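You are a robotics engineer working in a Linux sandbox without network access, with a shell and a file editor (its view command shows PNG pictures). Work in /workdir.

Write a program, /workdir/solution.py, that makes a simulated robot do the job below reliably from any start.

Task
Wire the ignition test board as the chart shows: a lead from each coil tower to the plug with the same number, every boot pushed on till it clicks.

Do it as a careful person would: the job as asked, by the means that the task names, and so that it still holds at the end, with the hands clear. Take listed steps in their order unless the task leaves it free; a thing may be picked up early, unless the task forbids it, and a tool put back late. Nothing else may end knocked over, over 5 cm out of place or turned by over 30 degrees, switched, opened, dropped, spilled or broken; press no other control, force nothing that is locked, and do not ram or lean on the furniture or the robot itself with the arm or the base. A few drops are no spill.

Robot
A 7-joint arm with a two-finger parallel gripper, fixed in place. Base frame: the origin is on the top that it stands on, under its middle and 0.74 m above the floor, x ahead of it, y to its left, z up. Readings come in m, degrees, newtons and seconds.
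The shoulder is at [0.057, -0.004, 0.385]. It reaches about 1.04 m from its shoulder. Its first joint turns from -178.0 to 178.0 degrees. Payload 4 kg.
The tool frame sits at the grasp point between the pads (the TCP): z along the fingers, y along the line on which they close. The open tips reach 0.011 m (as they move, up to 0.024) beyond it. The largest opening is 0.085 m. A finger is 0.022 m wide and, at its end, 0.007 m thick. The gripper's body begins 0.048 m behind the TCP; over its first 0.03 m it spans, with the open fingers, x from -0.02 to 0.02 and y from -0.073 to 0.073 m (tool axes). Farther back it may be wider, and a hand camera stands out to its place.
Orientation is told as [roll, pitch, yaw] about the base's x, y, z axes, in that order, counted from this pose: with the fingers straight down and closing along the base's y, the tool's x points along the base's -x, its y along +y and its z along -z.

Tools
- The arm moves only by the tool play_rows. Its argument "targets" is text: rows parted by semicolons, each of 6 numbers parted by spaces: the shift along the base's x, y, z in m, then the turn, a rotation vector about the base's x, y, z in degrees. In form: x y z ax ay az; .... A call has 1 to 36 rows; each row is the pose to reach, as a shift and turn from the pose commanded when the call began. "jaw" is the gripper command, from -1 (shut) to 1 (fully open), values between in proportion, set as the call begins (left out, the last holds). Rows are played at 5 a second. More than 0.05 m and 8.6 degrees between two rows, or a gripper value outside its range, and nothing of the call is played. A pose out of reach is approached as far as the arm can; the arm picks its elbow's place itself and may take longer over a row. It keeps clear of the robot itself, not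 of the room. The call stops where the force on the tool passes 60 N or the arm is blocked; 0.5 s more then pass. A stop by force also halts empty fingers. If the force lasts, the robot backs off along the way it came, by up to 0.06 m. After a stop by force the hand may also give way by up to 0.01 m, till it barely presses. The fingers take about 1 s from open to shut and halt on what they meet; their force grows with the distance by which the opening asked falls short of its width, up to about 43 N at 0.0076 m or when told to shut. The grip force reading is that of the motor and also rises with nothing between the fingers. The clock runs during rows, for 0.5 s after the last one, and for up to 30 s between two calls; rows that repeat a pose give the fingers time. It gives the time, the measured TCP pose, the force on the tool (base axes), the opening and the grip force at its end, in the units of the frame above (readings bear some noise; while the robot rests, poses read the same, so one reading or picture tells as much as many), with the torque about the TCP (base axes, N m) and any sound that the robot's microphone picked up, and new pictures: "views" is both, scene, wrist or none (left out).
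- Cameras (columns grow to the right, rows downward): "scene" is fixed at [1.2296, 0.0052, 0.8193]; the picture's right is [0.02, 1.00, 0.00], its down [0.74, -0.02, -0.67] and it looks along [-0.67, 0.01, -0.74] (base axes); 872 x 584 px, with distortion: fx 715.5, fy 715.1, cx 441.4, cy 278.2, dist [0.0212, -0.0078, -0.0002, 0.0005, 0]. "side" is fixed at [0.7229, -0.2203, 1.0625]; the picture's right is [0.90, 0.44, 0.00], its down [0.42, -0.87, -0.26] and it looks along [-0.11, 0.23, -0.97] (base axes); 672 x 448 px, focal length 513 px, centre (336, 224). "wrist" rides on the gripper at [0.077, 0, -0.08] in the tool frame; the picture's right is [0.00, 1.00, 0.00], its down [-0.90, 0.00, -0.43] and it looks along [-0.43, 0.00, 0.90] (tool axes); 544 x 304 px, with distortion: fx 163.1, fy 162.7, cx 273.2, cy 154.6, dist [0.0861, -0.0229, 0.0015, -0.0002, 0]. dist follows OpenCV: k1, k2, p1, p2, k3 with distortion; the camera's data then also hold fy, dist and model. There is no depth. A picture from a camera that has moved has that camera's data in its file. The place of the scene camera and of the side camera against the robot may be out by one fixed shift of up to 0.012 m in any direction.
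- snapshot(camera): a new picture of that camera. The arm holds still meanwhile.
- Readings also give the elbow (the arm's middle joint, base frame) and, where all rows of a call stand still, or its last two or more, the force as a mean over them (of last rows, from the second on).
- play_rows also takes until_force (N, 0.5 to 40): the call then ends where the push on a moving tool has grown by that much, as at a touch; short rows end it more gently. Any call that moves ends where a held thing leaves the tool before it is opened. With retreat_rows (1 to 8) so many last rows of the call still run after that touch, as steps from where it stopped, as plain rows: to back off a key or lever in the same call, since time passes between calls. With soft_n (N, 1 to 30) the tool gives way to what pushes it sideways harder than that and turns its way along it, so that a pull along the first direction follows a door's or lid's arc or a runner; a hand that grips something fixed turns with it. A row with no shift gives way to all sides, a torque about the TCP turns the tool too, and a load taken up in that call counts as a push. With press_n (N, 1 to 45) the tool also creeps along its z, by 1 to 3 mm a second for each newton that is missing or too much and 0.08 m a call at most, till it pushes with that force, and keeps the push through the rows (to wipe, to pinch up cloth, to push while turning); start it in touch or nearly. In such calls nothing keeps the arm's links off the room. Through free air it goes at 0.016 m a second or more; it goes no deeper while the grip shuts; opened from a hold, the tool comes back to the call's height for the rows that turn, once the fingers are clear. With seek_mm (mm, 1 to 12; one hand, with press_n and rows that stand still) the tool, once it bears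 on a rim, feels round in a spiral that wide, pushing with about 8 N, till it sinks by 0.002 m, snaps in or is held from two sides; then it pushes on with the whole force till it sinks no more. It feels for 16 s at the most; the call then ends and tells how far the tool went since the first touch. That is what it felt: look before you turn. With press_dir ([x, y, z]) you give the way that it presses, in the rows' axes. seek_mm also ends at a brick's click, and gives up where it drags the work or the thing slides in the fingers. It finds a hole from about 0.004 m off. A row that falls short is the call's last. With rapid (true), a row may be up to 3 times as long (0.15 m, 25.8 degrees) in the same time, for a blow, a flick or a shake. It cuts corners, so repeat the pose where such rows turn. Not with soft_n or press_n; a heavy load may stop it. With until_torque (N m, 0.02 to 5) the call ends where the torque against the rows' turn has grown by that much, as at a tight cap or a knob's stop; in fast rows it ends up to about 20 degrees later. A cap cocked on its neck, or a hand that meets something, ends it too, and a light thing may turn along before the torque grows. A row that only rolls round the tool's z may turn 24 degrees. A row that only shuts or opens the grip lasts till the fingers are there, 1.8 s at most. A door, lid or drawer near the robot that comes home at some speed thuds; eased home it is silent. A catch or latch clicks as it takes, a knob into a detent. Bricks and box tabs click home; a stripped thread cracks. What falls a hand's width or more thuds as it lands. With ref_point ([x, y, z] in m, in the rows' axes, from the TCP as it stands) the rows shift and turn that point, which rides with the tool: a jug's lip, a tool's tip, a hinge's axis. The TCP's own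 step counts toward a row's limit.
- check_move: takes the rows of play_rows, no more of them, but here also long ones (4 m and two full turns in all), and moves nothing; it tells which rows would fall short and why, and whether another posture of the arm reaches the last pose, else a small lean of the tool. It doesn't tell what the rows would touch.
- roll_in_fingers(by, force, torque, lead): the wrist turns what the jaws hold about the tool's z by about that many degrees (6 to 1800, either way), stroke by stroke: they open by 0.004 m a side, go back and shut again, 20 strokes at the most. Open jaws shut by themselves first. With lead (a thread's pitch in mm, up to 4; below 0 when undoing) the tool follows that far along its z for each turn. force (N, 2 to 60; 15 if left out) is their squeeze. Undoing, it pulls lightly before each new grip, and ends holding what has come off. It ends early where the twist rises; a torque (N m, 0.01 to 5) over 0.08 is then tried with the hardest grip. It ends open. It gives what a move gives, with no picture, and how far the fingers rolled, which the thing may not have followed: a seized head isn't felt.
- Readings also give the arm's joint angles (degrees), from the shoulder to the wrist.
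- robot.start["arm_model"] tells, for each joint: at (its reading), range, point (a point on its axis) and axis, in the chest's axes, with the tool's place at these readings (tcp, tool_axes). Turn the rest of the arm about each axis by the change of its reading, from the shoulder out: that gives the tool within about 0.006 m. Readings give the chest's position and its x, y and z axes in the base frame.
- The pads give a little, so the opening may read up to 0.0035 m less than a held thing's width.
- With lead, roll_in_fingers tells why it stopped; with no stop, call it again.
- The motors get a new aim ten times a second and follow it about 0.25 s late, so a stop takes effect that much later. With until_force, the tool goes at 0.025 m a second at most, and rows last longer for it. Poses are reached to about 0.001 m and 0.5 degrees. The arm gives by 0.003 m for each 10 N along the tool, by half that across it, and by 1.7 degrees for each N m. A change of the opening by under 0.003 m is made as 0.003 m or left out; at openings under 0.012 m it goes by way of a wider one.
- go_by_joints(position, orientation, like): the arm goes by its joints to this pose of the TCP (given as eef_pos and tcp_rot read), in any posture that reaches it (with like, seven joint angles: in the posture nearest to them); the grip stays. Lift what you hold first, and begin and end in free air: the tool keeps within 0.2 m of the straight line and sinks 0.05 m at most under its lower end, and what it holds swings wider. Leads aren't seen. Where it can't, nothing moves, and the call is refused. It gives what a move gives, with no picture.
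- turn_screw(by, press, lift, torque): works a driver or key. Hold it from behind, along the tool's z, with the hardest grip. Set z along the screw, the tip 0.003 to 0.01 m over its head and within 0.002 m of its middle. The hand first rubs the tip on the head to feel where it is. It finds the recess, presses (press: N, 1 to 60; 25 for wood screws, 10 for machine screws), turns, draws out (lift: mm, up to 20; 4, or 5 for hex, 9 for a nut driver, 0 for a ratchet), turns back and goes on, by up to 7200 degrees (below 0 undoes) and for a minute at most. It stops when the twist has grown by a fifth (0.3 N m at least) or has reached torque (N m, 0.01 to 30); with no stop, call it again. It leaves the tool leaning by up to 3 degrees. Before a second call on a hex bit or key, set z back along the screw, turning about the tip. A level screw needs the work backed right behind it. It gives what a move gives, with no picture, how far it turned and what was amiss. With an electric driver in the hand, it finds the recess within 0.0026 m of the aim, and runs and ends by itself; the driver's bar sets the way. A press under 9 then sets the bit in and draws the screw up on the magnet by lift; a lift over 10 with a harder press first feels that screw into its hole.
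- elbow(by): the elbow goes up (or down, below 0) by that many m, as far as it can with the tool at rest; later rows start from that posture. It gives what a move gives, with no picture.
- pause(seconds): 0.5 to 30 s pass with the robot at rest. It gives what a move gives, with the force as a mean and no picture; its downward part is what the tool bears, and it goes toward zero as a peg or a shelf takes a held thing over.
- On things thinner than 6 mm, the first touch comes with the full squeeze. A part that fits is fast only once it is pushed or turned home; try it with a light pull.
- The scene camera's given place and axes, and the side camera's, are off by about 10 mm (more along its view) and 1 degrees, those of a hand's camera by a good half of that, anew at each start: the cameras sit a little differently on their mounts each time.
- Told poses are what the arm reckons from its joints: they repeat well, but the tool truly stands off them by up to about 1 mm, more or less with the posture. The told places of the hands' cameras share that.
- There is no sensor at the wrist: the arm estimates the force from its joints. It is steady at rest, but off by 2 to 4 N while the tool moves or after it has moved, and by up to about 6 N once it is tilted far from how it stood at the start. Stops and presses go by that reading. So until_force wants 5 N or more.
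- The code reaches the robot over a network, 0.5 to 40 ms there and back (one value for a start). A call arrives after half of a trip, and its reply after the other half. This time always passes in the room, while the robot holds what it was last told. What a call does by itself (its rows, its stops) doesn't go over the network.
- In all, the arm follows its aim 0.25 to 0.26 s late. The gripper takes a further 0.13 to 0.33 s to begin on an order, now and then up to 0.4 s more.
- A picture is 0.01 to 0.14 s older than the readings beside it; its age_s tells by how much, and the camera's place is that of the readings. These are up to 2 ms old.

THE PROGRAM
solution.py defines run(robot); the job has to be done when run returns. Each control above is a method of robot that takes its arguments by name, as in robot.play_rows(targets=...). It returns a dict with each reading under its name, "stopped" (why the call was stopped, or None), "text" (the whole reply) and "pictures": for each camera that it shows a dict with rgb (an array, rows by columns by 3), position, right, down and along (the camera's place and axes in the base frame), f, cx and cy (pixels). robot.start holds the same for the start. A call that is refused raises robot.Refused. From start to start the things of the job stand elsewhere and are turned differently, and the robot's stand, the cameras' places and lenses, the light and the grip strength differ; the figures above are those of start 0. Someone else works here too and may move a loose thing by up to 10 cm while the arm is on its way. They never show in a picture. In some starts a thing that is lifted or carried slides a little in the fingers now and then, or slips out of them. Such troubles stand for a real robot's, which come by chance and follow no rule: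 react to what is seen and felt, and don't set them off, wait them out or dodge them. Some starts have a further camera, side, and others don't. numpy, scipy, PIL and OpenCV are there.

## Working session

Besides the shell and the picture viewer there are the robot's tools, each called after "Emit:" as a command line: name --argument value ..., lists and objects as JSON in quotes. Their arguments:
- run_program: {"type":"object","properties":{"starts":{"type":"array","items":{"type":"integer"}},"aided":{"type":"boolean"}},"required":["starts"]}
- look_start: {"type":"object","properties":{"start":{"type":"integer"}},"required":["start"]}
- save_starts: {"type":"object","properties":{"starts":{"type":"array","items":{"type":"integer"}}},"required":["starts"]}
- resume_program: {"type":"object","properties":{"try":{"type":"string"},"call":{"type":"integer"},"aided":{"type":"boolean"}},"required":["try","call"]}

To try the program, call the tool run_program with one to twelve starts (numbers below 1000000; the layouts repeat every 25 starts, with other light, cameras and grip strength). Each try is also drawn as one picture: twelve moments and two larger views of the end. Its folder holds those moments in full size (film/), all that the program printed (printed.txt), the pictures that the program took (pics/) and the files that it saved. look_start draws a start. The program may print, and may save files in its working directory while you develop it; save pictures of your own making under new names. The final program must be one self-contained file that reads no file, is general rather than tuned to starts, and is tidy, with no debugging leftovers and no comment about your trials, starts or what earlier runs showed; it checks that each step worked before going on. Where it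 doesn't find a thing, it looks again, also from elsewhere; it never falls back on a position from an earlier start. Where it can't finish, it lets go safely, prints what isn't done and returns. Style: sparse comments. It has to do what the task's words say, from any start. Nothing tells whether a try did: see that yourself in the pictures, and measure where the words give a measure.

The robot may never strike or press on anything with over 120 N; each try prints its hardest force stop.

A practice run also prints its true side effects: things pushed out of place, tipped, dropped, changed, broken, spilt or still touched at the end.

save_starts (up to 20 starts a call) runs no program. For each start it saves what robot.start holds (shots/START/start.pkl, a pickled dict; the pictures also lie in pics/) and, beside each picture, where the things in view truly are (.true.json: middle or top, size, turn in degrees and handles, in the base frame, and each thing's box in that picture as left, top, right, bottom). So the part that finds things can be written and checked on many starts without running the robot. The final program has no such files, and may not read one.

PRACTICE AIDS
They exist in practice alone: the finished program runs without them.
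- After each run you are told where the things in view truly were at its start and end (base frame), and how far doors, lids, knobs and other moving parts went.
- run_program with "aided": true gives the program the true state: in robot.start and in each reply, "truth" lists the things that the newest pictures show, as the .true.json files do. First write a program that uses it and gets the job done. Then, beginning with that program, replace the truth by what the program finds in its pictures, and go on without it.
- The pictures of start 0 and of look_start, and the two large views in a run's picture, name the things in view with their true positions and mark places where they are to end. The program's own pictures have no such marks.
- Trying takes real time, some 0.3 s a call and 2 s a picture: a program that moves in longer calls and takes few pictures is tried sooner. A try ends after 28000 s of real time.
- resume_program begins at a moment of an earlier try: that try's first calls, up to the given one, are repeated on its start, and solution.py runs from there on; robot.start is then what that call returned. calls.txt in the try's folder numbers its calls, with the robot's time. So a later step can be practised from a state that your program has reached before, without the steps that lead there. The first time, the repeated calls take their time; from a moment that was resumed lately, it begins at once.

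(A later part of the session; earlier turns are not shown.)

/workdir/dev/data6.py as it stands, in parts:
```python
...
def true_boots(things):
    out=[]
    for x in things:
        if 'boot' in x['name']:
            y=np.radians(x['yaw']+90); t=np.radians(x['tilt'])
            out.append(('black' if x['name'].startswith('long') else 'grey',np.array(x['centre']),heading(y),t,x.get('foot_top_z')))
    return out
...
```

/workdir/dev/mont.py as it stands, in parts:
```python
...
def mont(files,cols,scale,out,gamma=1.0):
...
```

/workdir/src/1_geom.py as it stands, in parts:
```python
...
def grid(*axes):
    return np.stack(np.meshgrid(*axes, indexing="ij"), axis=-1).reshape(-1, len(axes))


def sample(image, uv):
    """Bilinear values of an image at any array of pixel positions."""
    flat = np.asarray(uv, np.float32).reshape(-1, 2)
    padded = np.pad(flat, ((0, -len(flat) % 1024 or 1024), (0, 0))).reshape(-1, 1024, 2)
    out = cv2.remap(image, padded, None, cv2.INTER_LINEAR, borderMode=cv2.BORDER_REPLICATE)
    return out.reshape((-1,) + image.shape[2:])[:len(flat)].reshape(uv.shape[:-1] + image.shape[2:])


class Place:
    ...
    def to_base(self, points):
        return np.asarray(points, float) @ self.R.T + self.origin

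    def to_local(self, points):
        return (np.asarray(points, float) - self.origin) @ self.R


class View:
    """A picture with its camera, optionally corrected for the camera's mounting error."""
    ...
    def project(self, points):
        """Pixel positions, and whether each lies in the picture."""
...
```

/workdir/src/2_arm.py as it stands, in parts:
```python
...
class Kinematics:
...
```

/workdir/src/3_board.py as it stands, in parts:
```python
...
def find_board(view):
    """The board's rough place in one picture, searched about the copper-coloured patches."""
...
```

```bash
cd /workdir && cat src/5_world.py src/6_plan.py
```

```text
CABLE_RADIUS = 0.0035


def box_distance(points, box, bottom=-1.0):
    x0, x1, y0, y1, top = box
    low, high = np.array([x0, y0, bottom]), np.array([x1, y1, top])
    out = np.maximum(low - points, points - high)
    return norm(np.maximum(out, 0)) + np.minimum(out.max(-1), 0)


def post_distance(points, centre, radius, top):
    aside = np.hypot(points[..., 0] - centre[0], points[..., 1] - centre[1]) - radius
    above = points[..., 2] - top
    return np.hypot(np.maximum(aside, 0), np.maximum(above, 0)) + np.minimum(np.maximum(aside, above), 0)


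def segment_distance(points, a, b):
    share = np.clip(dot(points - a, b - a) / dot(b - a, b - a), 0, 1)
    return norm(points - a - share[..., None] * (b - a))


class World:
    """What is known of the bench: the board, the chart, the boots and the cables."""

    def __init__(self, board):
        self.board = board
        self.chart = None
        self.loose, self.seated = [], {}
        self.cloud = np.zeros((0, 3))
        self.lines, self.partner = {}, {}
        self.unseen_height = 0.0

    def update(self, sights):
        """Replaces what was known of the part of the bench that these pictures show."""
        evidence, count = cable_evidence(sights, self.cloud)
        fresh = cable_cloud(sights, self)
        stays = (count < 2.2) | (evidence > 0.45)
        if len(fresh):
            stays &= cKDTree(fresh).query(self.cloud)[0] > 0.006
        self.cloud = np.vstack([self.cloud[stays], fresh])
        found = find_boots(sights, fresh, self.loose)
        found += [b for b in self.loose if cable_evidence(sights, np.array([b.mouth, b.tail]))[1].min() < 2.2]
        self.loose = distinct(found, list(self.seated.values()))
        self.pair_up()

    def pair_up(self):
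        """Traces the leads; each boot gets its cable's line and, where that was followed through, its partner."""
        boots = self.loose + list(self.seated.values())
        cable = cKDTree(self.cloud)
        self.lines, self.partner, links = {}, {}, []
        for boot in boots:
            self.lines[boot], joined = trace(cable, boot, [b for b in boots if b.kind != boot.kind])
            links += [(cost, boot, other, line) for other, (cost, line) in joined.items() if cost < 90]
        for _, boot, other, line in sorted(links, key=lambda link: link[0]):
            if boot not in self.partner and other not in self.partner:
                self.partner[boot], self.partner[other] = other, boot
                self.lines[boot], self.lines[other] = line, line[::-1]

    def cable_without(self, line):
        if len(line) == 0:
            return cKDTree(self.cloud)
        return cKDTree(self.cloud[cKDTree(line).query(self.cloud)[0] > 0.0065])

    def board_distance(self, points):
        local = self.board.to_local(points)
        distance = box_distance(local, PLATE[:4] + (0.08,))
        near = distance < 0.05
        p = local[near]
        parts = [box_distance(p, box) for box in (PLATE, RAIL, COIL, COIL_EARS, BLOCK)]
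        nearest = np.column_stack([np.abs(np.abs(p[:, 0]) - 0.07), p[:, 1:]])
        parts += [post_distance(nearest, (0.035, PLUGS[0, 1]), *size) for size in ((0.0095, 0.046), (0.0053, 0.079))]
        parts += [post_distance(np.abs(p), TOWERS[1], *size) for size in ((0.0115, 0.057), (0.007, 0.078))]
        distance[near] = np.min(parts, axis=0)
        return distance

    def room_distance(self, points):
        """Distance from the chart, the wall behind it and the robot's own stand."""
        if self.chart is None:
            chart = box_distance(self.board.to_local(points), (-0.36, 0.36, 0.1, 0.5, 0.28))
        else:
            p = self.chart.to_local(points)
            face = p[..., 2] * np.sin(CHART_LEAN) - p[..., 1] * np.cos(CHART_LEAN)
            box = box_distance(p, (-CHART_HALF_WIDTH, CHART_HALF_WIDTH, 0, CHART_DEPTH, CHART_HEIGHT))
            chart = np.maximum(face, box) - 0.006
        wall = 0.36 - self.board.to_local(points)[..., 1]
        return np.min([chart, wall, box_distance(points, (-0.1, 0.125, -0.125, 0.21, 0.105), 0.06),
                       post_distance(points, (0, 0), 0.1, 0.07), post_distance(points, (0.06, 0), 0.055, 0.45),
                       post_distance(points, (-0.055, 0.17), 0.04, 2.0)], axis=0)

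    def gaps(self, points, radii, without=()):
        """Gap between each sphere and the hard things."""
        distance = np.min([points[..., 2], self.board_distance(points), self.room_distance(points) - 0.004], axis=0)
        for boot in self.loose + list(self.seated.values()):
            if boot not in without:
                near = norm(points - boot.middle) < 0.14
                distance[near] = np.minimum(distance[near], boot.distance(points[near]))
        return distance - radii

    def brushing(self, points, radii, cable, margin):
        """How deep each set of spheres gets into the cables, or into the space where unseen ones may be."""
        distance = cable.query(points, distance_upper_bound=0.06 + margin)[0] - CABLE_RADIUS
        if self.unseen_height:
            unseen = box_distance(self.board.to_local(points), (-0.22, 0.22, -0.22, 0.1, self.unseen_height))
            distance = np.minimum(distance, np.maximum(unseen, -0.01))
        return np.maximum(margin + radii - distance, 0).sum(-1)


def arm_spheres(kin, q, spheres):
    points = np.concatenate([spheres_at(spheres, *kin.forward(q)[:2]), kin.link_points(q)], -2)
    return points, np.r_[spheres[:, 3], np.full(points.shape[-2] - len(spheres), kin.LINK_RADIUS)]


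def best_way(world, kin, start, goal, spheres, cable, without=(), anchor=None, climb=1.0):
    """The cost and the postures of the best of a family of ways between two postures."""
    share = np.linspace(0, 1, 25)
    lifts = ramp(np.minimum(share, 1 - share), 0, 0.22)[:, None]
    seeds, places = [], []
    for progress in (share[:, None], ramp(share, 0.14, 0.86)[:, None]):
        line = start + progress * (goal - start)
        curved = kin.forward(line)[0]
        for base in (curved, curved[0] + progress * (curved[-1] - curved[0])):
            for height, front in itertools.product((0, 0.17, 0.23, 0.3, 0.38, 0.48), (0, 0.1)):
                seeds.append(line)
                places.append(base + lifts * (np.maximum(height - base[:, 2:], 0) * UP - front * world.board.R[:, 1]))
    seeds, places = np.array(seeds), np.array(places)
    q, error = kin.follow(seeds, places, kin.forward(seeds)[1], 6)
    jumps = np.abs(np.diff(q, axis=1)).max((1, 2))
    good = (error.max(1) < 0.004) & (jumps < 0.15 + 2 * np.abs(goal - start).max() / 20)
    q, places = q[good], places[good]
    if len(q) == 0:
        return np.inf, None
    q = np.stack([q[:, :-1], (q[:, :-1] + q[:, 1:]) / 2], 2).reshape(len(q), -1, 7)
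    q = np.concatenate([q, np.tile(goal, (len(q), 1, 1))], 1)
    points, radii = arm_spheres(kin, q, spheres)
    gap = world.gaps(points, radii, without).min(-1)
    ends = np.linspace(0, 1, q.shape[1])
    allowed = np.minimum(gap[:, :1] + 0.08 * ends, gap[:, -1:] + 0.08 * ends[::-1]) - 0.003
    cost = np.where(np.all(gap >= np.minimum(allowed, 0.015), axis=1), 0, np.inf)
    cost += 3 * np.maximum(np.minimum(allowed, 0.04) - gap, 0).sum(1)
    cost += 4 * world.brushing(points, radii, cable, 0.015).sum(1)
    cost += norm(np.diff(places, axis=1)).sum(1) + climb * places[..., 2].max(1)
    cost += np.minimum(kin.strain(q), 3).mean(1)
    if anchor is not None:
        stretch = norm(places - anchor)
        cost += 20 * np.maximum(stretch - np.maximum(0.36, stretch[:, :1]), 0).sum(1)
    return cost.min(), q[cost.argmin()]


def travel(world, arm, goal):
    """Takes the empty hand to a posture through free air."""
    spheres, cable = hand_spheres(arm.opening), cKDTree(world.cloud)
    for _ in range(3):
        cost, way = best_way(world, arm.kin, arm.q, goal, spheres, cable, climb=0)
        if not np.isfinite(cost):
            return False
        if arm.run(way):
            return True
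    return False


def viewpoint(world, arm, random, patch, earlier, rolled):
    """A posture from which the hand camera sees a patch (centre, radius, distance, facing) unlike the earlier ones."""
    centre, radius, distance, facing = patch
    count, kin = 3000, arm.kin
    plane = frame(facing, world.board.R[:, 0])
    targets = centre + radius * np.vstack([np.zeros(3), heading(np.arange(6) * np.pi / 3)]) @ plane.T
    slant = np.radians(60) * np.sqrt(random.random((count, 1)))
    away = (np.sin(slant) * heading(random.uniform(0, 2 * np.pi, count)) + np.cos(slant) * UP) @ plane.T
    stretch = random.uniform(0.85, 1.6, count)
    eyes = centre + away * distance * stretch[:, None]
    camera = frame(-away + random.normal(0, 0.3, (count, 3)), heading(random.uniform(0, 2 * np.pi, count)))
    camera[::2] = turn(random.normal(0, 0.25, (count // 2, 3))) @ arm.R @ CAMERA_AXES
    local = (targets - eyes[:, None]) @ camera
    x, y = np.moveaxis(local[..., :2] / np.maximum(local[..., 2:], 1e-3), -1, 0)
    shown = (np.abs(x) < 1.3) & (y > -0.8) & (y < np.where(np.abs(x) < 0.25, 0.5, 0.18))
    rays = targets + np.linspace(0.15, 0.9, 8)[:, None, None, None] * (eyes[:, None] - targets)
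    shown &= np.all(world.room_distance(rays) > np.minimum(world.room_distance(targets), 0.005), axis=0)
    axes = camera @ CAMERA_AXES.T
    positions = eyes - axes @ CAMERA_AT
    cost = 5 * (1 - shown.mean(1)) + 3 * stretch + 0.8 * slant[:, 0] ** 2
    cost += np.maximum(0.8 * norm(rotvec_of(axes @ arm.R.T)), 2.5 * norm(positions - arm.position))
    for view in earlier:
        cost += 6 * np.exp(-(norm(away - unit(view.position - centre)) / 0.38) ** 2)
        cost += rolled * np.exp(-(norm(camera[..., 0] - view.R[:, 0]) / 0.6) ** 2)
    keep = shown[:, 0] & (shown.mean(1) > 0.5)
    q, strain = kin.postures(positions[keep], axes[keep])
    cost = np.where(strain < 1.2, cost[keep, None] + strain + 0.3 * norm(q - arm.q), np.inf).ravel()
    order, cable = np.argsort(cost)[:np.isfinite(cost).sum()], cKDTree(world.cloud)
    for first in range(0, len(order), 200):
        batch = q.reshape(-1, 7)[order[first:first + 200]]
        points, radii = arm_spheres(kin, batch, hand_spheres(FULL_OPENING))
        free = (world.gaps(points, radii).min(-1) > 0.04) & (world.brushing(points, radii, cable, 0.03) == 0)
        if free.any():
            return batch[free.argmax()]
    return None
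SEAT_DEPTH = {"grey": 0.0185, "black": 0.03}
GRIP_PLACES = {"grey": (0.016, 0.021), "black": (0.024, 0.034, 0.044)}
GRIP_SLANTS = [(np.radians(slant), side) for side, slants in ((1, (15, 25, 35, 45, 52)), (-1, (5, 15, 25)))
               for slant in slants]
APPROACH, HOVER = 0.06, 0.045


def hand_axes(axis, outward, slant, side):
    """Tool axes for a hold across an axis from one side of it; side 1 has the camera toward the axis' head."""
    cos, sin = np.cos(slant)[..., None], np.sin(slant)[..., None]
    return frame(sin * axis - cos * outward, np.asarray(side)[..., None] * (cos * axis + sin * outward))


class Grip:
    """Where a boot sits in the tool frame."""

    def __init__(self, kind, mouth, axis):
        self.kind, self.mouth, self.axis = kind, mouth, axis

    def spheres(self):
        line = self.mouth - np.arange(0.008, BOOT_LENGTH[self.kind], 0.012)[:, None] * self.axis
        return np.column_stack([line, np.full(len(line), BOOT_RADIUS[self.kind])])

    def upright(self, mouth, yaw):
        """The tool poses that hold the boot upright with its mouth at a point."""
        R = frame(-UP, heading(yaw)) @ frame(self.axis, np.array([0.0, 1.0, 0.0])).T
        return mouth - R @ self.mouth, R


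def reaching(kin, position, R, shifts):
    """For each pose and wrist branch the best posture, and its worst strain over some shifts of the pose."""
    q, strain = kin.postures(position, R)
    q, strain = q.reshape(len(q), 2, -1, 7), strain.reshape(len(q), 2, -1)
    q = np.take_along_axis(q, strain.argmin(2)[..., None, None], 2)[:, :, 0]
    pose, branch = np.nonzero(np.isfinite(strain.min(2)))
    q, strain = q[pose, branch], np.zeros(len(pose))
    for shift in shifts if len(q) else ():
        moved, error = kin.follow(q, (position + shift)[pose], R[pose], 5)
        strain = np.maximum(strain, np.where(error < 0.001, kin.strain(moved), np.inf))
    good = np.isfinite(strain)
    return pose[good], (moved if len(q) else q)[good], strain[good]


def insertions(world, kin, grip, seat, cable, without):
    """The ways to push a held boot onto its seat: their costs, turns about the vertical and hovering postures."""
    yaws = np.radians(np.arange(0, 360, 12))
    position, R = grip.upright(seat, yaws)
    spheres = hand_spheres(2 * BOOT_RADIUS[grip.kind] + 0.01)
    shifts = [-0.05 * R[..., 2], -0.025 * R[..., 2], 0 * UP, 0.02 * UP, HOVER * UP]
    points = np.stack([spheres_at(spheres, position + shift, R) for shift in shifts], 1)
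    gap = world.gaps(points, spheres[:, 3], without)
    body = spheres[:, 2] < -0.015
    cost = np.where(gap.min((1, 2)) > 0.001, 100 * np.maximum(0.014 - gap[..., body].min((1, 2)), 0), np.inf)
    cost += 12 * world.brushing(points, spheres[:, 3], cable, 0.004).sum(1)
    free = np.flatnonzero(np.isfinite(cost))
    if len(free) == 0:
        return np.zeros(0), np.zeros(0), np.zeros((0, 7))
    pose, q, strain = reaching(kin, position[free], R[free], [shifts[0][free], -0.005 * UP, shifts[-1]])
    points, radii = arm_spheres(kin, q, np.zeros((0, 4)))
    strain[world.gaps(points, radii).min(-1, initial=1) < 0.05] = np.inf
    return cost[free][pose] + strain, yaws[free][pose], q


class Grasps:
    """The possible grasps of a round part, out of a set of places on it and slants of the hand."""

    def __init__(self, world, kin, centres, axes, radius, slants, cable, without, least_bite):
        rolls = np.radians(np.arange(0, 360, 12))
        place, shape, roll = grid(range(len(centres)), range(len(slants)), range(len(rolls))).T
        slant, side = np.array(slants)[shape].T
        across = frame(axes, UP + 1e-3 * world.board.R[:, 0])[place]
        outward = apply(across, heading(rolls[roll]))
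        R = hand_axes(axes[place], outward, slant, side)
        spare = np.array([0.016, 0.009])
        shut, *opened = [hand_spheres(2 * radius + extra) for extra in (0, *spare)]
        tips = np.vstack([s[s[:, 2] > 0.015] for s in (shut, opened[0])])
        depth = np.full(len(R), 0.014)
        for _ in range(5):
            position = centres[place] - depth[:, None] * R[..., 2]
            depth += np.maximum(0.0012 - world.gaps(spheres_at(tips, position, R), tips[:, 3], without).min(1), 0)
        bite = (tip_reach(2 * radius) - depth) * np.cos(slant) + PAD_HALF_WIDTH * np.abs(np.sin(slant))
        keep = np.flatnonzero((bite > least_bite) & (R[:, 2, 2] < 0.1))
        position, R = (centres[place] - depth[:, None] * R[..., 2])[keep], R[keep]
        costs = []
        for extra, spheres in zip(spare, opened):
            points = np.stack([spheres_at(spheres, position - back * R[..., 2], R) for back in (0, 0.02, APPROACH)]
                              + [spheres_at(shut, position, R)], 1)
            gap = world.gaps(points, spheres[:, 3], without)
            body = spheres[:, 2] < -0.015
            cost = np.where(gap.min((1, 2)) > 0.0005, 100 * np.maximum(0.012 - gap[..., body].min((1, 2)), 0), np.inf)
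            cost += 12 * world.brushing(points, spheres[:, 3], cable, 0.003).sum(1)
            cost += 90 * world.brushing(points[:, [0, 3]][..., ~body, :], spheres[~body, 3], cable, 0.001).sum(1)
            costs.append(cost + 70 * (spare[0] - extra))
        cost = np.min(costs, axis=0) + 350 * np.maximum(least_bite + 0.0045 - bite[keep], 0)
        opening = 2 * radius + spare[np.argmin(costs, axis=0)]
        free = np.flatnonzero(np.isfinite(cost))
        pose, self.q, strain = (np.zeros(0, int), np.zeros((0, 7)), np.zeros(0)) if len(free) == 0 else reaching(
            kin, position[free], R[free], [0 * UP, 0.07 * UP, -APPROACH * R[free][..., 2]])
        points, radii = arm_spheres(kin, self.q, np.zeros((0, 4)))
        strain[world.gaps(points, radii).min(-1, initial=1) < 0.04] = np.inf
        chosen = free[pose]
        self.cost, self.position, self.R, self.opening = cost[chosen] + strain, position[chosen], R[chosen], opening[chosen]
        self.place, self.shape = place[keep][chosen], shape[keep][chosen]

    def grip(self, i, boot):
        return Grip(boot.kind, (boot.mouth - self.position[i]) @ self.R[i], boot.axis @ self.R[i])


def plan_pick(world, kin, boot, seat):
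    """The cost, the grasps and the best one among them for taking a boot to its seat."""
    line = world.lines[boot]
    places = np.array(GRIP_PLACES[boot.kind])[:, None]
    grasps = Grasps(world, kin, boot.mouth - places * boot.axis, np.tile(boot.axis, (len(places), 1)), boot.radius,
                    GRIP_SLANTS, world.cable_without(line[:3]), [boot], 0.0048)
    cable = world.cable_without(line)
    total = np.full(len(grasps.cost), np.inf)
    for place, shape in set(zip(grasps.place, grasps.shape)):
        alike = np.flatnonzero((grasps.place == place) & (grasps.shape == shape))
        grip = grasps.grip(alike[grasps.cost[alike].argmin()], boot)
        cost, _, q = insertions(world, kin, grip, seat, cable, [boot])
        if len(cost):
            total[alike] = grasps.cost[alike] + (cost + 0.25 * norm(grasps.q[alike, None] - q)).min(1)
    return (total.min(), grasps, total.argmin()) if len(total) else (np.inf, grasps, None)
```

```bash
cd /workdir && cat src/7_job.py dev/hooks.py dev/e6.py dev/data6.py dev/load.py dev/mont.py build.sh; ls runs runs/008_start0 runs/008_start0/film
```

```text
class Job:
    def __init__(self, robot):
        self.robot = robot
        self.arm = Arm(robot)
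        self.kin = self.arm.kin
        self.random = np.random.default_rng(1)
        self.world = self.error = None
        self.seats = {}

    def pictures(self, centre, radius, distance, facing=UP, rolled=0.0):
        """Yields hand camera pictures of a patch of the bench, each from another side."""
        if self.arm.opening < FULL_OPENING - 0.004:
            self.arm.set_opening(FULL_OPENING)
        earlier = []
        for _ in range(14):
            posture = viewpoint(self.world, self.arm, self.random, (centre, radius, distance, facing), earlier, rolled)
            if posture is not None and travel(self.world, self.arm, posture):
                earlier.append(View(self.arm.snapshot("wrist")))
                yield earlier[-1].picture

    def sights(self, count, *patch):
        return [Sight(p, self.error, self.world.board) for p in itertools.islice(self.pictures(*patch), count)]

    def look(self, centre, radius, distance, count=5):
        self.world.update(self.sights(count, centre, radius, distance))

    def find_the_board(self):
        self.arm.move(self.arm.position * [1, 1, 0] + 0.37 * UP, jaw=1.0)
        rough = find_board(View(self.arm.snapshot("scene")))
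        if rough is None:
            raise Unfinished("the board was not found")
        self.world = World(rough)
        pictures, result = [], None
        for picture in self.pictures(rough.to_base([0.03, -0.03, 0.05]), 0.11, 0.21, UP, 2.5):
            pictures.append(picture)
            result = calibrate(pictures, rough) if len(pictures) >= 6 else None
            if result:
                break
        if not result:
            raise Unfinished("the board could not be measured")
        self.error, board = result
        self.world.board = board
        sights = [Sight(p, self.error, board) for p in pictures]
        towers, _ = read_numbers([(s, board) for s in sights], TOWERS * [1.97, 1, 0] + [0, 0.001, 0.05], True)
        plugs, _ = read_numbers([(s, board) for s in sights], PLUGS * [1, 0, 0] + [0, -0.1415, 0.03], False)
        for kind, numbers, tips in (("grey", towers, TOWERS), ("black", plugs, PLUGS)):
            for number, tip in zip(numbers, tips):
                self.seats[kind, number] = board.to_base(tip) - SEAT_DEPTH[kind] * UP
        facing = board.R @ unit([0, -1, 1.2])
        self.world.chart = find_chart(self.sights(2, board.to_base([0, 0.15, 0.1]), 0.14, 0.32, facing), board)[0]
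        self.near = np.sign(board.to_local(self.kin.shoulder)[0])
        return towers, plugs

    def survey(self):
        for side in (-self.near, self.near):
            self.look(self.world.board.to_base([0.32 * side, -0.08, 0]), 0.16, 0.27, 6)

    def take(self, grasps, i, width):
        """Carries out a grasp and lifts; False where the fingers hold nothing of that width."""
        arm, position, R = self.arm, grasps.position[i], grasps.R[i]
        if not travel(self.world, arm, grasps.q[i]):
            return False
        arm.move(position - APPROACH * R[:, 2], R)
        arm.set_opening(grasps.opening[i])
        arm.move(position - 0.02 * R[:, 2], R, 0.015)
        arm.move(position, R, 0.005, until_force=12)
        arm.wait(7, jaw=-1.0)
        if not width - 0.007 < arm.opening < width + 0.004:
            self.let_go()
            return False
        arm.move(position + 0.07 * UP, R, 0.015)
        return arm.opening > width - 0.009

    def let_go(self):
        arm = self.arm
        arm.set_opening(arm.opening + 0.013)
        arm.move(arm.position - 0.06 * arm.R[:, 2], None, 0.015)

    def carry_to_seat(self, boot, grip, seat, anchor):
        world, arm = self.world, self.arm
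        cable = world.cable_without(world.lines[boot])
        costs, yaws, postures = insertions(world, self.kin, grip, seat, cable, [boot])
        costs = costs + 0.25 * norm(postures - arm.q)
        spheres = np.vstack([hand_spheres(arm.opening), grip.spheres()])
        options = [(i, *best_way(world, self.kin, arm.q, postures[i], spheres, cable, [boot], anchor))
                   for i in np.argsort(costs)[:5]]
        i, cost, way = min(options, key=lambda option: costs[option[0]] + 0.5 * option[1])
        if not np.isfinite(cost + costs[i]) or not arm.run(way, 0.03, 6):
            return None
        return yaws[i]

    def push_on(self, grip, seat, yaw):
        """Feels for the socket and pushes the boot on; True once it has clicked."""
        arm = self.arm
        position, R = grip.upright(seat, yaw)
        outward = unit(R[:, 2] * [1, 1, 0])
        depth = SEAT_DEPTH[grip.kind]
        for shift in (0, 0.005, -0.005, 0.01, -0.01):
            aim = position + shift * outward
            arm.move(aim + (depth + 0.008) * UP, R, 0.015)
            clicks = arm.clicks
            arm.move(aim + (depth - 0.011) * UP, R, 0.003, until_force=12)
            if arm.position[2] < aim[2] + depth - 0.007:
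                arm.move(aim - 0.012 * UP, R, 0.003, until_force=35)
            if arm.clicks > clicks:
                return True
            arm.move(arm.position * [1, 1, 0] + (aim[2] + depth + 0.008) * UP, R, 0.015)
        return False

    def fit(self, boot, key):
        """Takes a boot to a tower or plug and pushes it on."""
        world, seat = self.world, self.seats[key]
        self.look(boot.middle, 0.06, 0.17, 4)
        boot = min((b for b in world.loose if b.kind == boot.kind), key=lambda b: norm(b.middle - boot.middle))
        cost, grasps, i = plan_pick(world, self.kin, boot, seat)
        if not np.isfinite(cost) or not self.take(grasps, i, 2 * boot.radius):
            return False
        grip = grasps.grip(i, boot)
        other = world.seated.get((OTHER[key[0]], key[1]))
        yaw = self.carry_to_seat(boot, grip, seat, other and other.tail)
        done = yaw is not None and self.push_on(grip, seat, yaw)
        self.let_go()
        self.forget(boot)
        if done:
            world.seated[key] = Boot(boot.kind, seat, -UP)
        world.unseen_height = 0.27
        self.look(world.board.to_base([0, -0.06, 0.07]), 0.18, 0.3, 6)
        world.unseen_height = 0.0
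        return done

    def forget(self, boot):
        world = self.world
        world.cloud = world.cable_without(world.lines[boot]).data
        world.loose = [b for b in world.loose if b not in (boot, world.partner.get(boot))]


OTHER = {"grey": "black", "black": "grey"}
import pickle, time, sys
np.set_printoptions(precision=3,suppress=True,linewidth=200)
class Proxy:
    def __init__(s,r): s.r=r; s.start=r.start; s.Refused=r.Refused; s.truth={}; s.n=0; s.last=None; s.log=open('replies.txt','w')
    def __getattr__(s,name):
        f=getattr(s.r,name)
        def g(**k):
            s.n+=1
            try: out=f(**k)
            except s.Refused as e: print('REFUSED',s.n,name,e); raise
            s.last=out
            for p in out.get('pictures',{}).values(): p['truth']=out.get('truth')
            kk={a:(b if a!='targets' else len(b.split(';'))) for a,b in k.items()}
            s.log.write(f"#{s.n} {name} {kk}\n{out['text']}\n"); s.log.flush()
            if out.get('stopped') or 'heard' in out['text'] or 'out of reach' in out['text']:
                print('   !',s.n,name,kk,str(out.get('stopped'))[:60],[l for l in out['text'].splitlines() if l.startswith('heard')],'short' if 'out of reach' in out['text'] else '',out.get('eef_pos'),out.get('contact_force'),out.get('grip_width'))
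            return out
        return g
T0=time.time(); LOOKS=[0]
def boot_rec(b): return (b.kind,b.mouth,b.axis,b.quality)
def world_rec(w):
    return dict(board=w.board.pose,chart=w.chart and w.chart.pose,loose=[boot_rec(b) for b in w.loose],seated={k:boot_rec(b) for k,b in w.seated.items()},cloud=w.cloud.copy(),unseen=w.unseen_height)
_update=World.update
def update(w,sights,*a):
    before=world_rec(w); t=time.time(); r=_update(w,sights,*a); LOOKS[0]+=1
    pickle.dump(dict(before=before,after=world_rec(w),pics=[s.picture for s in sights],error=JOB.error,q=JOB.arm.q,call=JOB.robot.n,seats=JOB.seats),open(f'look{LOOKS[0]:02d}.pkl','wb'))
    print(f'look {LOOKS[0]} call {JOB.robot.n} t {time.time()-T0:.0f} n {len(sights)} ({time.time()-t:.1f}s):',' '.join(f"{b.kind[0]}{np.round(w.board.to_local(b.middle)*100).astype(int)}q{b.quality:.2f}{'P' if b in w.partner else ''}" for b in w.loose))
    return r
World.update=update
_init=Job.__init__
def init(s,robot):
    global JOB; JOB=s; pickle.dump(robot.start,open('start.pkl','wb')); _init(s,Proxy(robot))
Job.__init__=init
def logged(name):
    f=getattr(Job,name)
    def g(s,*a,**k):
        r=f(s,*a,**k); print(f'  {name} -> {r if not isinstance(r,float) else round(r,2)} call {s.robot.n} t {time.time()-T0:.0f} w {s.arm.opening} q {np.degrees(s.arm.q).round()}'); return r
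    setattr(Job,name,g)
for n in ('take','carry_to_seat','push_on','fit'): logged(n)
def run(robot):
    job=Job(robot); print(job.find_the_board(), job.error, job.world.board.pose, np.degrees(job.world.board.yaw), job.world.chart.pose)
    job.survey(); w=job.world
    order=[4,1,3,2] if job.near<0 else [2,3,1,4]
    for number in order:
        for step in range(2):
            keys=[(k,number) for k in OTHER if (k,number) not in w.seated]
            if len(keys)==2: cands=[b for b in w.loose if w.partner.get(b) not in w.seated.values()]
            else:
                s=w.seated[OTHER[keys[0][0]],number]
                if s not in w.partner: job.look(w.lines[s][-1]*[1,1,0],.15,.27,5)
                cands=[w.partner[s]] if s in w.partner else []
            opts=[(plan_pick(w,job.kin,b,job.seats[b.kind,number])[0]-(100*w.lines[b][:,2].mean() if len(keys)==2 else 0),b) for b in cands]
            print('options',number,[(b.kind,round(c,2)) for c,b in opts])
            if not opts or not np.isfinite(min(o[0] for o in opts)): print('stuck'); return
            b=min(opts,key=lambda o:o[0])[1]
            if not job.fit(b,(b.kind,number)): print('failed'); return
exec(open('/workdir/dev/load.py').read())
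def load6(s):
    L=pickle.load(open(f'/workdir/runs/006_start{s}/log.pkl','rb'))
    f=f'/workdir/dev/cal6_{s}.pkl'
    if not os.path.exists(f):
        e,b=calibrate([p for p in L['P'] if p],Place(*L['rough'])); pickle.dump((e,b.pose),open(f,'wb'))
    e,b=pickle.load(open(f,'rb'))
    truth=json.load(open(glob.glob(f'/workdir/shots/{s}/pics/*scene.true.json')[0]))['things']
    return [View(p,e) for p in L['P'] if p],[View(p,e) for p in L['S'] if p],Place(*b),truth,L
def true_boots(things):
    out=[]
    for x in things:
        if 'boot' in x['name']:
            y=np.radians(x['yaw']+90); t=np.radians(x['tilt'])
            out.append(('black' if x['name'].startswith('long') else 'grey',np.array(x['centre']),heading(y),t,x.get('foot_top_z')))
    return out
def compare(boots,things):
    T=true_boots(things); used=set()
    for b in boots:
        k=min(range(len(T)),key=lambda i:norm(T[i][1]-b.middle)); kind,c,h,t,ft=T[k]
        d=b.middle-c
        if norm(d)>0.015 or kind!=b.kind: print('  FALSE',b.kind,b.middle,b.axis,round(b.quality,2),round(norm(d),3)); continue
        used.add(k); h=h*np.sign(h@b.axis)
        s=unit(np.cross(b.axis,UP)); u=np.cross(s,b.axis)
        print(f'  {b.kind:5} q {b.quality:.2f} along {d@b.axis*1e3:5.1f} side {d@s*1e3:5.1f} up {d@u*1e3:5.1f} yaw {np.degrees(np.arcsin(np.cross(h,unit(b.axis*[1,1,0]))[2])):5.1f} tilt {np.degrees(np.arccos(abs(b.axis[2]))):.0f}/{np.degrees(t):.0f} z {c[2]}')
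    return [T[i][:2] for i in range(len(T)) if i not in used]
def top(pts,b,boots=(),lines=(),zmax=.02):
    im=np.full((460,1300,3),255,'uint8')
    l=b.to_local(pts)
    f=lambda p:(int(650+p[0]*1000),int(140-p[1]*1000))
    cv2.rectangle(im,f((-.17,-.167)),f((.17,.073)),(200,200,200))
    for p in np.vstack([TOWERS,PLUGS]): cv2.circle(im,f(p),6,(200,160,0),1)
    for p in l[np.argsort(l[:,2])]:
        c=cv2.applyColorMap(np.uint8([[np.clip((p[2]+.004)/(zmax+.004),0,1)*255]]),cv2.COLORMAP_JET)[0,0][::-1]
        cv2.circle(im,f(p),2,tuple(int(x) for x in c),-1)
    for x in boots:
        cv2.line(im,f(b.to_local(x.tail)),f(b.to_local(x.mouth)),(0,0,0) if x.kind=='black' else (150,150,150),9)
    for i,x in enumerate(lines):
        cv2.polylines(im,[np.int32([f(p) for p in b.to_local(x)])],False,[(255,0,255),(0,0,0),(0,120,0),(120,60,0)][i%4],1)
    return im
def world_from(r):
    w=World(Place(*r['board'])); w.chart=r['chart'] is not None and Place(*r['chart']) or None
    w.loose=[Boot(*b) for b in r['loose']]; w.seated={k:Boot(*b) for k,b in r['seated'].items()}; w.cloud=r['cloud']; w.unseen_height=r['unseen']
    return w
def load_look(run,n):
    L=pickle.load(open(f'/workdir/runs/{run}/look{n:02d}.pkl','rb')); b=Place(*L['after']['board'])
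    L['sights']=[Sight(p,L['error'],b) for p in L['pics']]; L['board']=b
    L['kin']=Kinematics(pickle.load(open(f'/workdir/runs/{run}/start.pkl','rb')))
    t={}
    for p in L['pics']:
        for x in p.get('truth') or []: t[(x['name'],tuple(np.round(x['centre'],2)))]=x
    L['truth']=list(t.values())
    return L
def overlay(s,w=None,cloud=None,boots=(),scale=1.0):
    im=cv2.resize(s.rgb,None,fx=scale,fy=scale,interpolation=cv2.INTER_CUBIC)
    f=lambda p:np.int32((s.project(np.asarray(p))[0]+.5)*scale)
    if w is not None: cloud=w.cloud; boots=w.loose
    if cloud is not None and len(cloud):
        for u in f(cloud)[s.project(cloud)[1]]: im[u[1],u[0]]=(255,255,0)
    for b in boots:
        if s.project(b.middle)[1]: cv2.line(im,tuple(f(b.tail)),tuple(f(b.mouth)),(255,0,0) if b.kind=='black' else (0,255,0),1)
    return im
import glob, pickle, json, time, sys, os
for f in sorted(glob.glob('/workdir/src/*.py')): exec(compile(open(f).read(), f, 'exec'))
sys.path.insert(0,'/workdir/dev'); from mont import mont
np.set_printoptions(precision=3,suppress=True,linewidth=170)
import sys,cv2,numpy as np
def mont(files,cols,scale,out,gamma=1.0):
    ims=[cv2.imread(f) if isinstance(f,str) else np.ascontiguousarray(f[...,::-1]) for f in files]
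    h=max(i.shape[0] for i in ims); w=max(i.shape[1] for i in ims)
    o=[]
    for f,i in zip(files,ims):
        s=min(h/i.shape[0],w/i.shape[1])*scale
        i=cv2.resize(i,None,fx=s,fy=s,interpolation=cv2.INTER_CUBIC if s>1 else cv2.INTER_AREA)
        c=np.zeros((int(h*scale)+2,int(w*scale)+2,3),'uint8'); c[:i.shape[0],:i.shape[1]]=i
        if gamma!=1: c=(255*(c/255.)**gamma).astype('uint8')
        if isinstance(f,str): cv2.putText(c,f.split('/')[-1][:-4],(3,14),0,0.45,(0,255,255),1)
        o.append(c)
    while len(o)%cols: o.append(o[0]*0)
    cv2.imwrite(out,np.vstack([np.hstack(o[i:i+cols]) for i in range(0,len(o),cols)]))
if __name__=='__main__': mont(sys.argv[3:],int(sys.argv[1]),float(sys.argv[2]),'/workdir/view/a.png')
#!/bin/bash
cd /workdir
: > solution.py
first=1
for f in src/*.py "$@"; do
  [ $first = 1 ] || printf '\n\n' >> solution.py
  first=0
  cat $f >> solution.py
done
python3 -c "import ast;ast.parse(open('solution.py').read())"
runs:
002_start8
003_start8
004_start8
005_start8
006_start0
006_start1
006_start12
006_start5
007_start7
007_start8
008_start0
008_start10
008_start7
008_start8

runs/008_start0:
calls.txt
film
film.png
hand122.pkl
hand177.pkl
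hand224.pkl
hand283.pkl
hand68.pkl
look01.pkl
look02.pkl
look03.pkl
look04.pkl
look05.pkl
look06.pkl
look07.pkl
look08.pkl
look09.pkl
look10.pkl
look11.pkl
look12.pkl
look13.pkl
pics
printed.txt
replies.txt
solution.py
start.pkl

runs/008_start0/film:
00_0s.png
01_20s.png
02_57s.png
03_89s.png
04_121s.png
05_146s.png
06_209s.png
07_250s.png
08_299s.png
09_371s.png
10_497s.png
11_574s.png
```

View /workdir/start0/pics/000_scene.png

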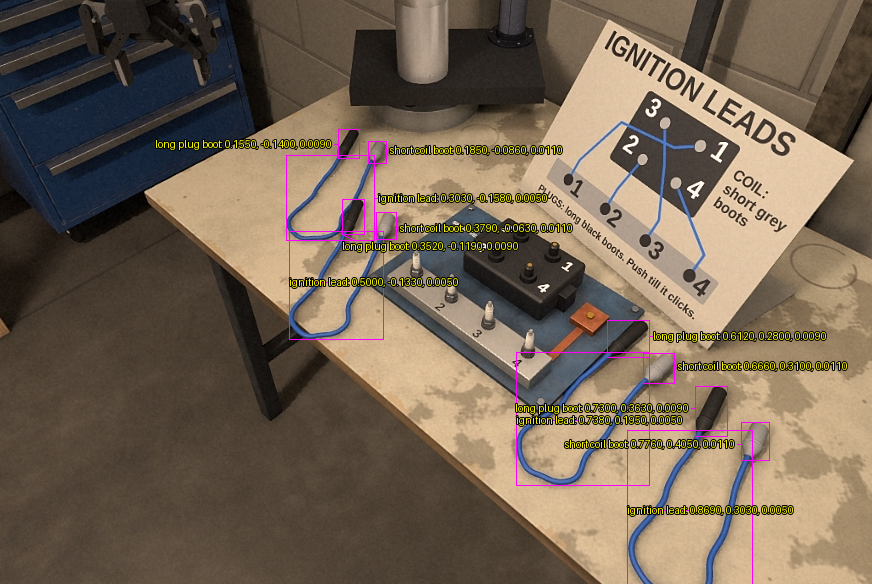

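```bash
cd /workdir && python3 dev/mont.py 3 0.6 runs/008_start0/film/0[4-9]* runs/008_start0/film/1* && cat runs/008_start0/printed.txt | cut -c1-220 | grep -v '^ *\[' | head -70
```

```text
((3, 1, 2, 4), (1, 2, 3, 4)) [-0.003 -0.008 -0.004  0.007  0.001  0.01 ] [0.49  0.146 0.791] 45.313736327887156 [0.446 0.282 0.592]
look 1 call 36 t 74 n 6 (2.5s): b[32 -2  1]q1.12P b[18  1  1]q1.09P g[24 -1  1]q0.88P g[39 -2  1]q0.87P
look 2 call 48 t 105 n 6 (6.0s): b[32 -2  1]q1.12P b[-44   4   1]q1.12P b[18  1  1]q1.09P b[-28  -9   1]q1.05P g[24 -1  1]q0.88P g[39 -2  1]q0.87P g[-38   5   1]q0.82P g[-23  -7   1]q0.79P
options 4 [('black', np.float64(inf)), ('black', np.float64(0.8)), ('black', np.float64(inf)), ('black', np.float64(2.2)), ('grey', np.float64(0.91)), ('grey', np.float64(inf)), ('grey', np.float64(0.11)), ('grey', np.fl
look 3 call 56 t 128 n 4 (3.0s): b[-44   4   1]q1.15P b[32 -2  1]q1.12P b[18  1  1]q1.09P b[-28  -9   1]q1.05P g[24 -1  1]q0.88P g[39 -2  1]q0.87P g[-38   5   1]q0.81P g[-23  -7   1]q0.79P
  take -> True call 64 t 156 w 0.0149 q [  16.   81.   60.  113.  -40.   80. -121.]
  carry_to_seat -> 3.35 call 65 t 181 w 0.0149 q [  7.  53.  21.  93. -58.  68. -31.]
   ! 77 play_rows {'targets': 2} None ['heard: snap']  [0.5349, 0.1325, 0.0975] [-1.0, -6.6, 13.8] 0.0223
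grey slant 52.0 1.0 h [-0.549 -0.836  0.   ] 0:-0.4/0N 3:2.4/1N 6:3.1/6N 9:3.5/10N 12:10.3/4N 15:12.1/5N 18:13.2/8N 21:13.9/12N 24:17.7/12N* 27:18.2/15N* 30:18.3/22N* 33:18.6/27N* 36:18.6/34N* 39:18.7/39N*
  push_on -> True call 82 t 214 w 0.0223 q [  5.  59.  19.  92. -60.  66. -27.]
look 4 call 100 t 256 n 6 (3.6s): b[32 -2  1]q1.12P b[18  1  1]q1.09P b[-28  -9   1]q1.05P g[24 -1  1]q0.88P g[39 -2  1]q0.87P b[  1 -16   4]q0.85P g[-22  -7   1]q0.77P
  fit -> True call 100 t 256 w 0.0852 q [ 24.   8. -29. 119.  34.  56.  77.]
options 4 [('black', np.float64(0.59))]
look 5 call 108 t 276 n 4 (2.7s): b[32 -2  1]q1.12P b[18  1  1]q1.09P b[  1 -16   4]q1.09P b[-28  -9   1]q1.05P g[24 -1  1]q0.88P g[39 -2  1]q0.87P g[-22  -7   1]q0.77P
  take -> True call 118 t 303 w 0.0124 q [  2.  64.   1.  54.  -7.  80. -89.]
  carry_to_seat -> 2.72 call 119 t 317 w 0.0163 q [-32.  64. -32.  96. -59.  32. -42.]
   ! 137 play_rows {'targets': 2} None ['heard: snap']  [0.6432, 0.1252, 0.0983] [-1.2, -3.1, 16.1] 0.018
black slant 35.0 1.0 h [-0.936 -0.353  0.   ] 0:-0.4/-0N 3:2.3/0N 6:5.7/0N 9:8.9/0N 12:11.8/1N 15:13.2/3N 18:16.7/3N 21:18.8/5N 24:21.9/6N 27:24.6/6N 30:25.4/10N 33:26.5/14N 36:27.4/17N 39:31.3/15N 42:33.9/16N* 45:33.9/2
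  push_on -> True call 139 t 359 w 0.018 q [-33.  71. -32.  94. -60.  30. -36.]
look 6 call 154 t 393 n 6 (2.9s): b[32 -2  1]q1.12P b[18  1  1]q1.09P b[-28  -9   1]q1.05P g[24 -1  1]q0.88P g[39 -2  1]q0.87P g[-22  -7   1]q0.77P
  fit -> True call 154 t 393 w 0.0852 q [-35.  30.  16.  95. -40.  78. -78.]
options 1 [('black', np.float64(inf)), ('black', np.float64(inf)), ('black', np.float64(0.92)), ('grey', np.float64(1.87)), ('grey', np.float64(inf)), ('grey', np.float64(0.9))]
look 7 call 162 t 414 n 4 (1.7s): b[32 -2  1]q1.12P b[-28  -9   1]q1.11P b[18  1  1]q1.09P g[24 -1  1]q0.88P g[39 -2  1]q0.87P g[-23  -7   1]q0.70P
  take -> True call 170 t 446 w 0.0149 q [-38.  86. -60.  73.  42. 103. 141.]
  carry_to_seat -> 1.26 call 174 t 473 w 0.0149 q [ 47.  43.   1. 126. 102.  34.  17.]
   ! 186 play_rows {'targets': 2} None ['heard: snap']  [0.4777, 0.1921, 0.0942] [-3.8, -2.3, 17.2] 0.0223
grey slant 52.0 1.0 h [-0.449  0.893  0.   ] 0:0.2/-0N 3:1.6/2N 6:2.2/8N 9:6.5/5N 12:10.2/3N 15:11.3/8N 18:12.3/12N 21:15.5/11N 24:17.0/16N* 27:17.1/22N* 30:17.1/28N* 33:17.2/34N* 36:17.8/40N*
  push_on -> True call 190 t 513 w 0.0223 q [ 46.  52.  -2. 126. 112.  40.   3.]
look 8 call 205 t 558 n 6 (3.1s): b[32 -2  1]q1.12P b[18  1  1]q0.96P b[-16 -10   3]q0.92P g[24 -1  1]q0.88P g[39 -2  1]q0.87P
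  fit -> True call 205 t 558 w 0.0852 q [ -4.  59.   7.  30. -23.  98.  44.]
options 1 [('black', np.float64(0.22))]
look 9 call 213 t 582 n 4 (2.0s): b[32 -2  1]q1.12P b[-16 -10   3]q1.06P b[18  1  1]q0.96P g[24 -1  1]q0.88P g[39 -2  1]q0.87P
  take -> True call 220 t 606 w 0.0124 q [-29.  53. -15.  94.  -6.  58. 112.]
  carry_to_seat -> 0.21 call 221 t 616 w 0.0163 q [-45.  76. -29.  72. -19.  81. 138.]
   ! 238 play_rows {'targets': 2} None ['heard: snap']  [0.5028, -0.0237, 0.0859] [-4.0, -1.4, 15.6] 0.0187
black slant 25.0 -1.0 h [-0.549 -0.836  0.   ] 0:0.3/0N 3:2.7/0N 6:6.2/0N 9:9.1/1N 12:11.7/3N 15:15.2/2N 18:16.8/4N 21:18.5/8N 24:22.3/5N 27:24.3/7N 30:25.4/12N 33:26.2/16N 36:30.4/13N 39:32.9/14N* 42:32.9/21N* 45:32.9/2
  push_on -> True call 241 t 661 w 0.0187 q [-44.  82. -29.  67. -17.  82. 140.]
look 10 call 257 t 702 n 6 (2.6s): b[32 -2  1]q1.12P b[18  1  1]q0.96P g[24 -1  1]q0.88P g[39 -2  1]q0.87P
  fit -> True call 257 t 702 w 0.0852 q [-26.  47.  14.  59. -39.  85. -79.]
options 3 [('black', np.float64(inf)), ('black', np.float64(2.77)), ('grey', np.float64(1.08)), ('grey', np.float64(inf))]
look 11 call 268 t 729 n 4 (1.9s): b[32 -2  1]q1.09P b[18  1  1]q1.03P g[39 -2  1]q0.87P b[33 -2  0]q0.83 g[24 -1  1]q0.80P b[17  0 -1]q0.68
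  take -> True call 278 t 767 w 0.0149 q [ 20.  75.  -2.  32. -13.  78. -65.]
  carry_to_seat -> 5.65 call 280 t 809 w 0.0144 q [ -22.   79.    7.  137. -104.   90. -147.]
   ! 292 play_rows {'targets': 2} None ['heard: snap']  [0.4399, 0.1322, 0.0864] [1.7, -2.1, 16.7] 0.0216
grey slant 15.0 -1.0 h [-0.989 -0.151  0.   ] 0:-0.2/2N 3:0.7/4N 6:1.9/9N 9:5.2/4N 12:9.2/5N 15:11.1/8N 18:12.3/12N 21:13.4/17N 24:17.0/15N* 27:17.0/22N* 30:17.1/26N* 33:17.1/33N* 36:17.3/39N*
  push_on -> True call 296 t 843 w 0.0211 q [ -23.   87.    6.  130. -104.   92. -146.]
look 12 call 314 t 898 n 6 (2.8s): b[32 -2  1]q1.09P g[39 -2  1]q0.87P b[33 -2  0]q0.83 b[0 9 4]q0.75P b[17  0 -1]q0.68
  fit -> True call 314 t 898 w 0.0852 q [ 15.  50.  -3.  46.  10.  79. -67.]
options 3 [('black', np.float64(0.87))]
look 13 call 322 t 919 n 4 (3.1s): b[32 -2  1]q1.09P b[0 9 3]q1.08P g[39 -2  1]q0.87P b[33 -2  0]q0.83 b[17  0 -1]q0.68
   ! 330 play_rows {'targets': 5, 'until_force': 12} stopped in row 5: the force on the tool changed by as much a []  [0.4403, 0.2082, 0.0744] [2.4, -5.4, 18.4] 0.034
  take -> False call 333 t 1002 w 0.0124 q [  18.   37.  -10.  127. -115.   -4.  -92.]
  fit -> False call 333 t 1002 w 0.0124 q [  18.   37.  -10.  127. -115.   -4.  -92.]
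failed
```

View /workdir/view/a.png

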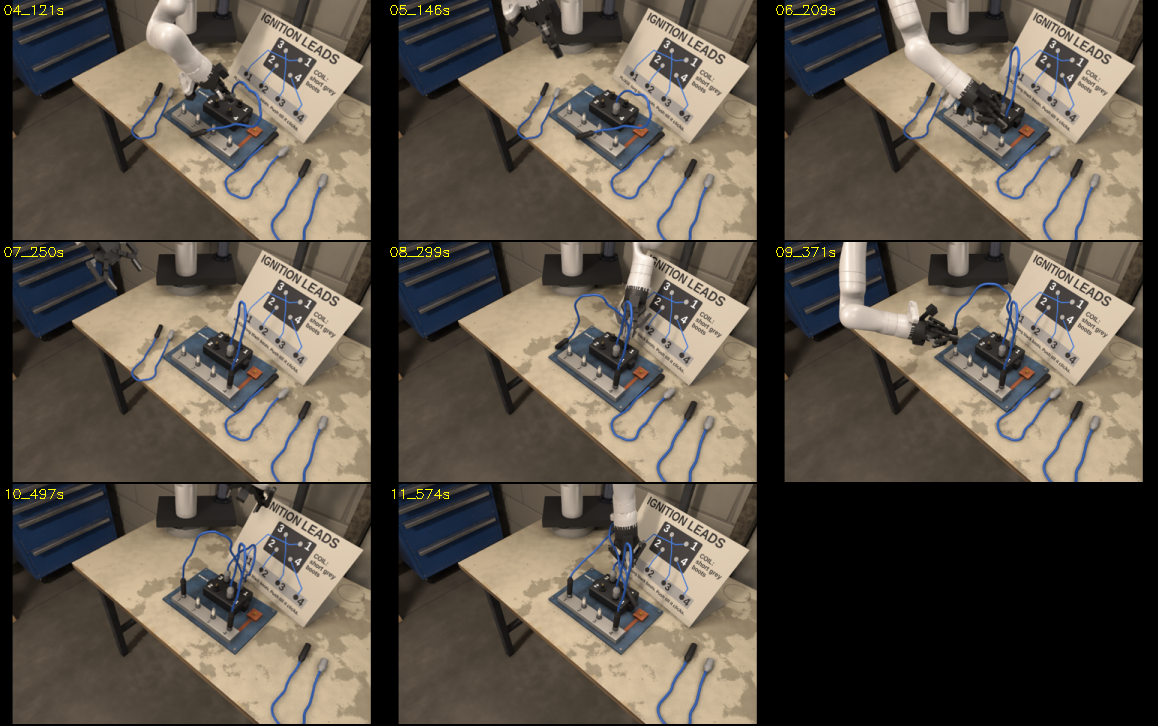

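```bash
cd /workdir
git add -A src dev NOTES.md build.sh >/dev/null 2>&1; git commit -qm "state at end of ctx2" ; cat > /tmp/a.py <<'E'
exec(open('/workdir/dev/data6.py').read())
ims=[]
for s in range(20):
    st=pickle.load(open(f'/workdir/shots/{s}/start.pkl','rb')); kin=Kinematics(st)
    v=View(st['pictures']['scene']); b=find_board(v)
    S=270
    xy=grid(np.arange(.35,-.4,-1/S),np.arange(-.7,.7,1/S))[:,::-1]
    h=len(np.arange(.35,-.4,-1/S))
    P=b.to_base(np.column_stack([xy,np.zeros(len(xy))])).reshape(h,-1,3)
    uv,ok=v.project(P); im=sample(v.rgb,uv)*ok[...,None].astype('uint8'); im=np.ascontiguousarray((255*(im/255.)**.7).astype('uint8'))
    f=lambda p:(int((p[0]+.7)*S),int((.35-p[1])*S))
    c=b.to_local(kin.shoulder)
    for r in (.2,.7): cv2.circle(im,f(c),int(r*S),(255,255,0),1)
    T=true_boots(json.load(open(glob.glob(f'/workdir/shots/{s}/pics/*scene.true.json')[0]))['things'])
    for k,cc,hh,t,ft in T: cv2.circle(im,f(b.to_local(cc)),3,(255,0,0) if k=='black' else (0,255,0),-1)
    cv2.putText(im,str(s),(3,14),0,.5,(255,255,255),1)
    ims.append(im)
mont(ims,4,1,'/workdir/view/a.png')
E
python3 /tmp/a.py
```

```text
bash: git: command not found
```

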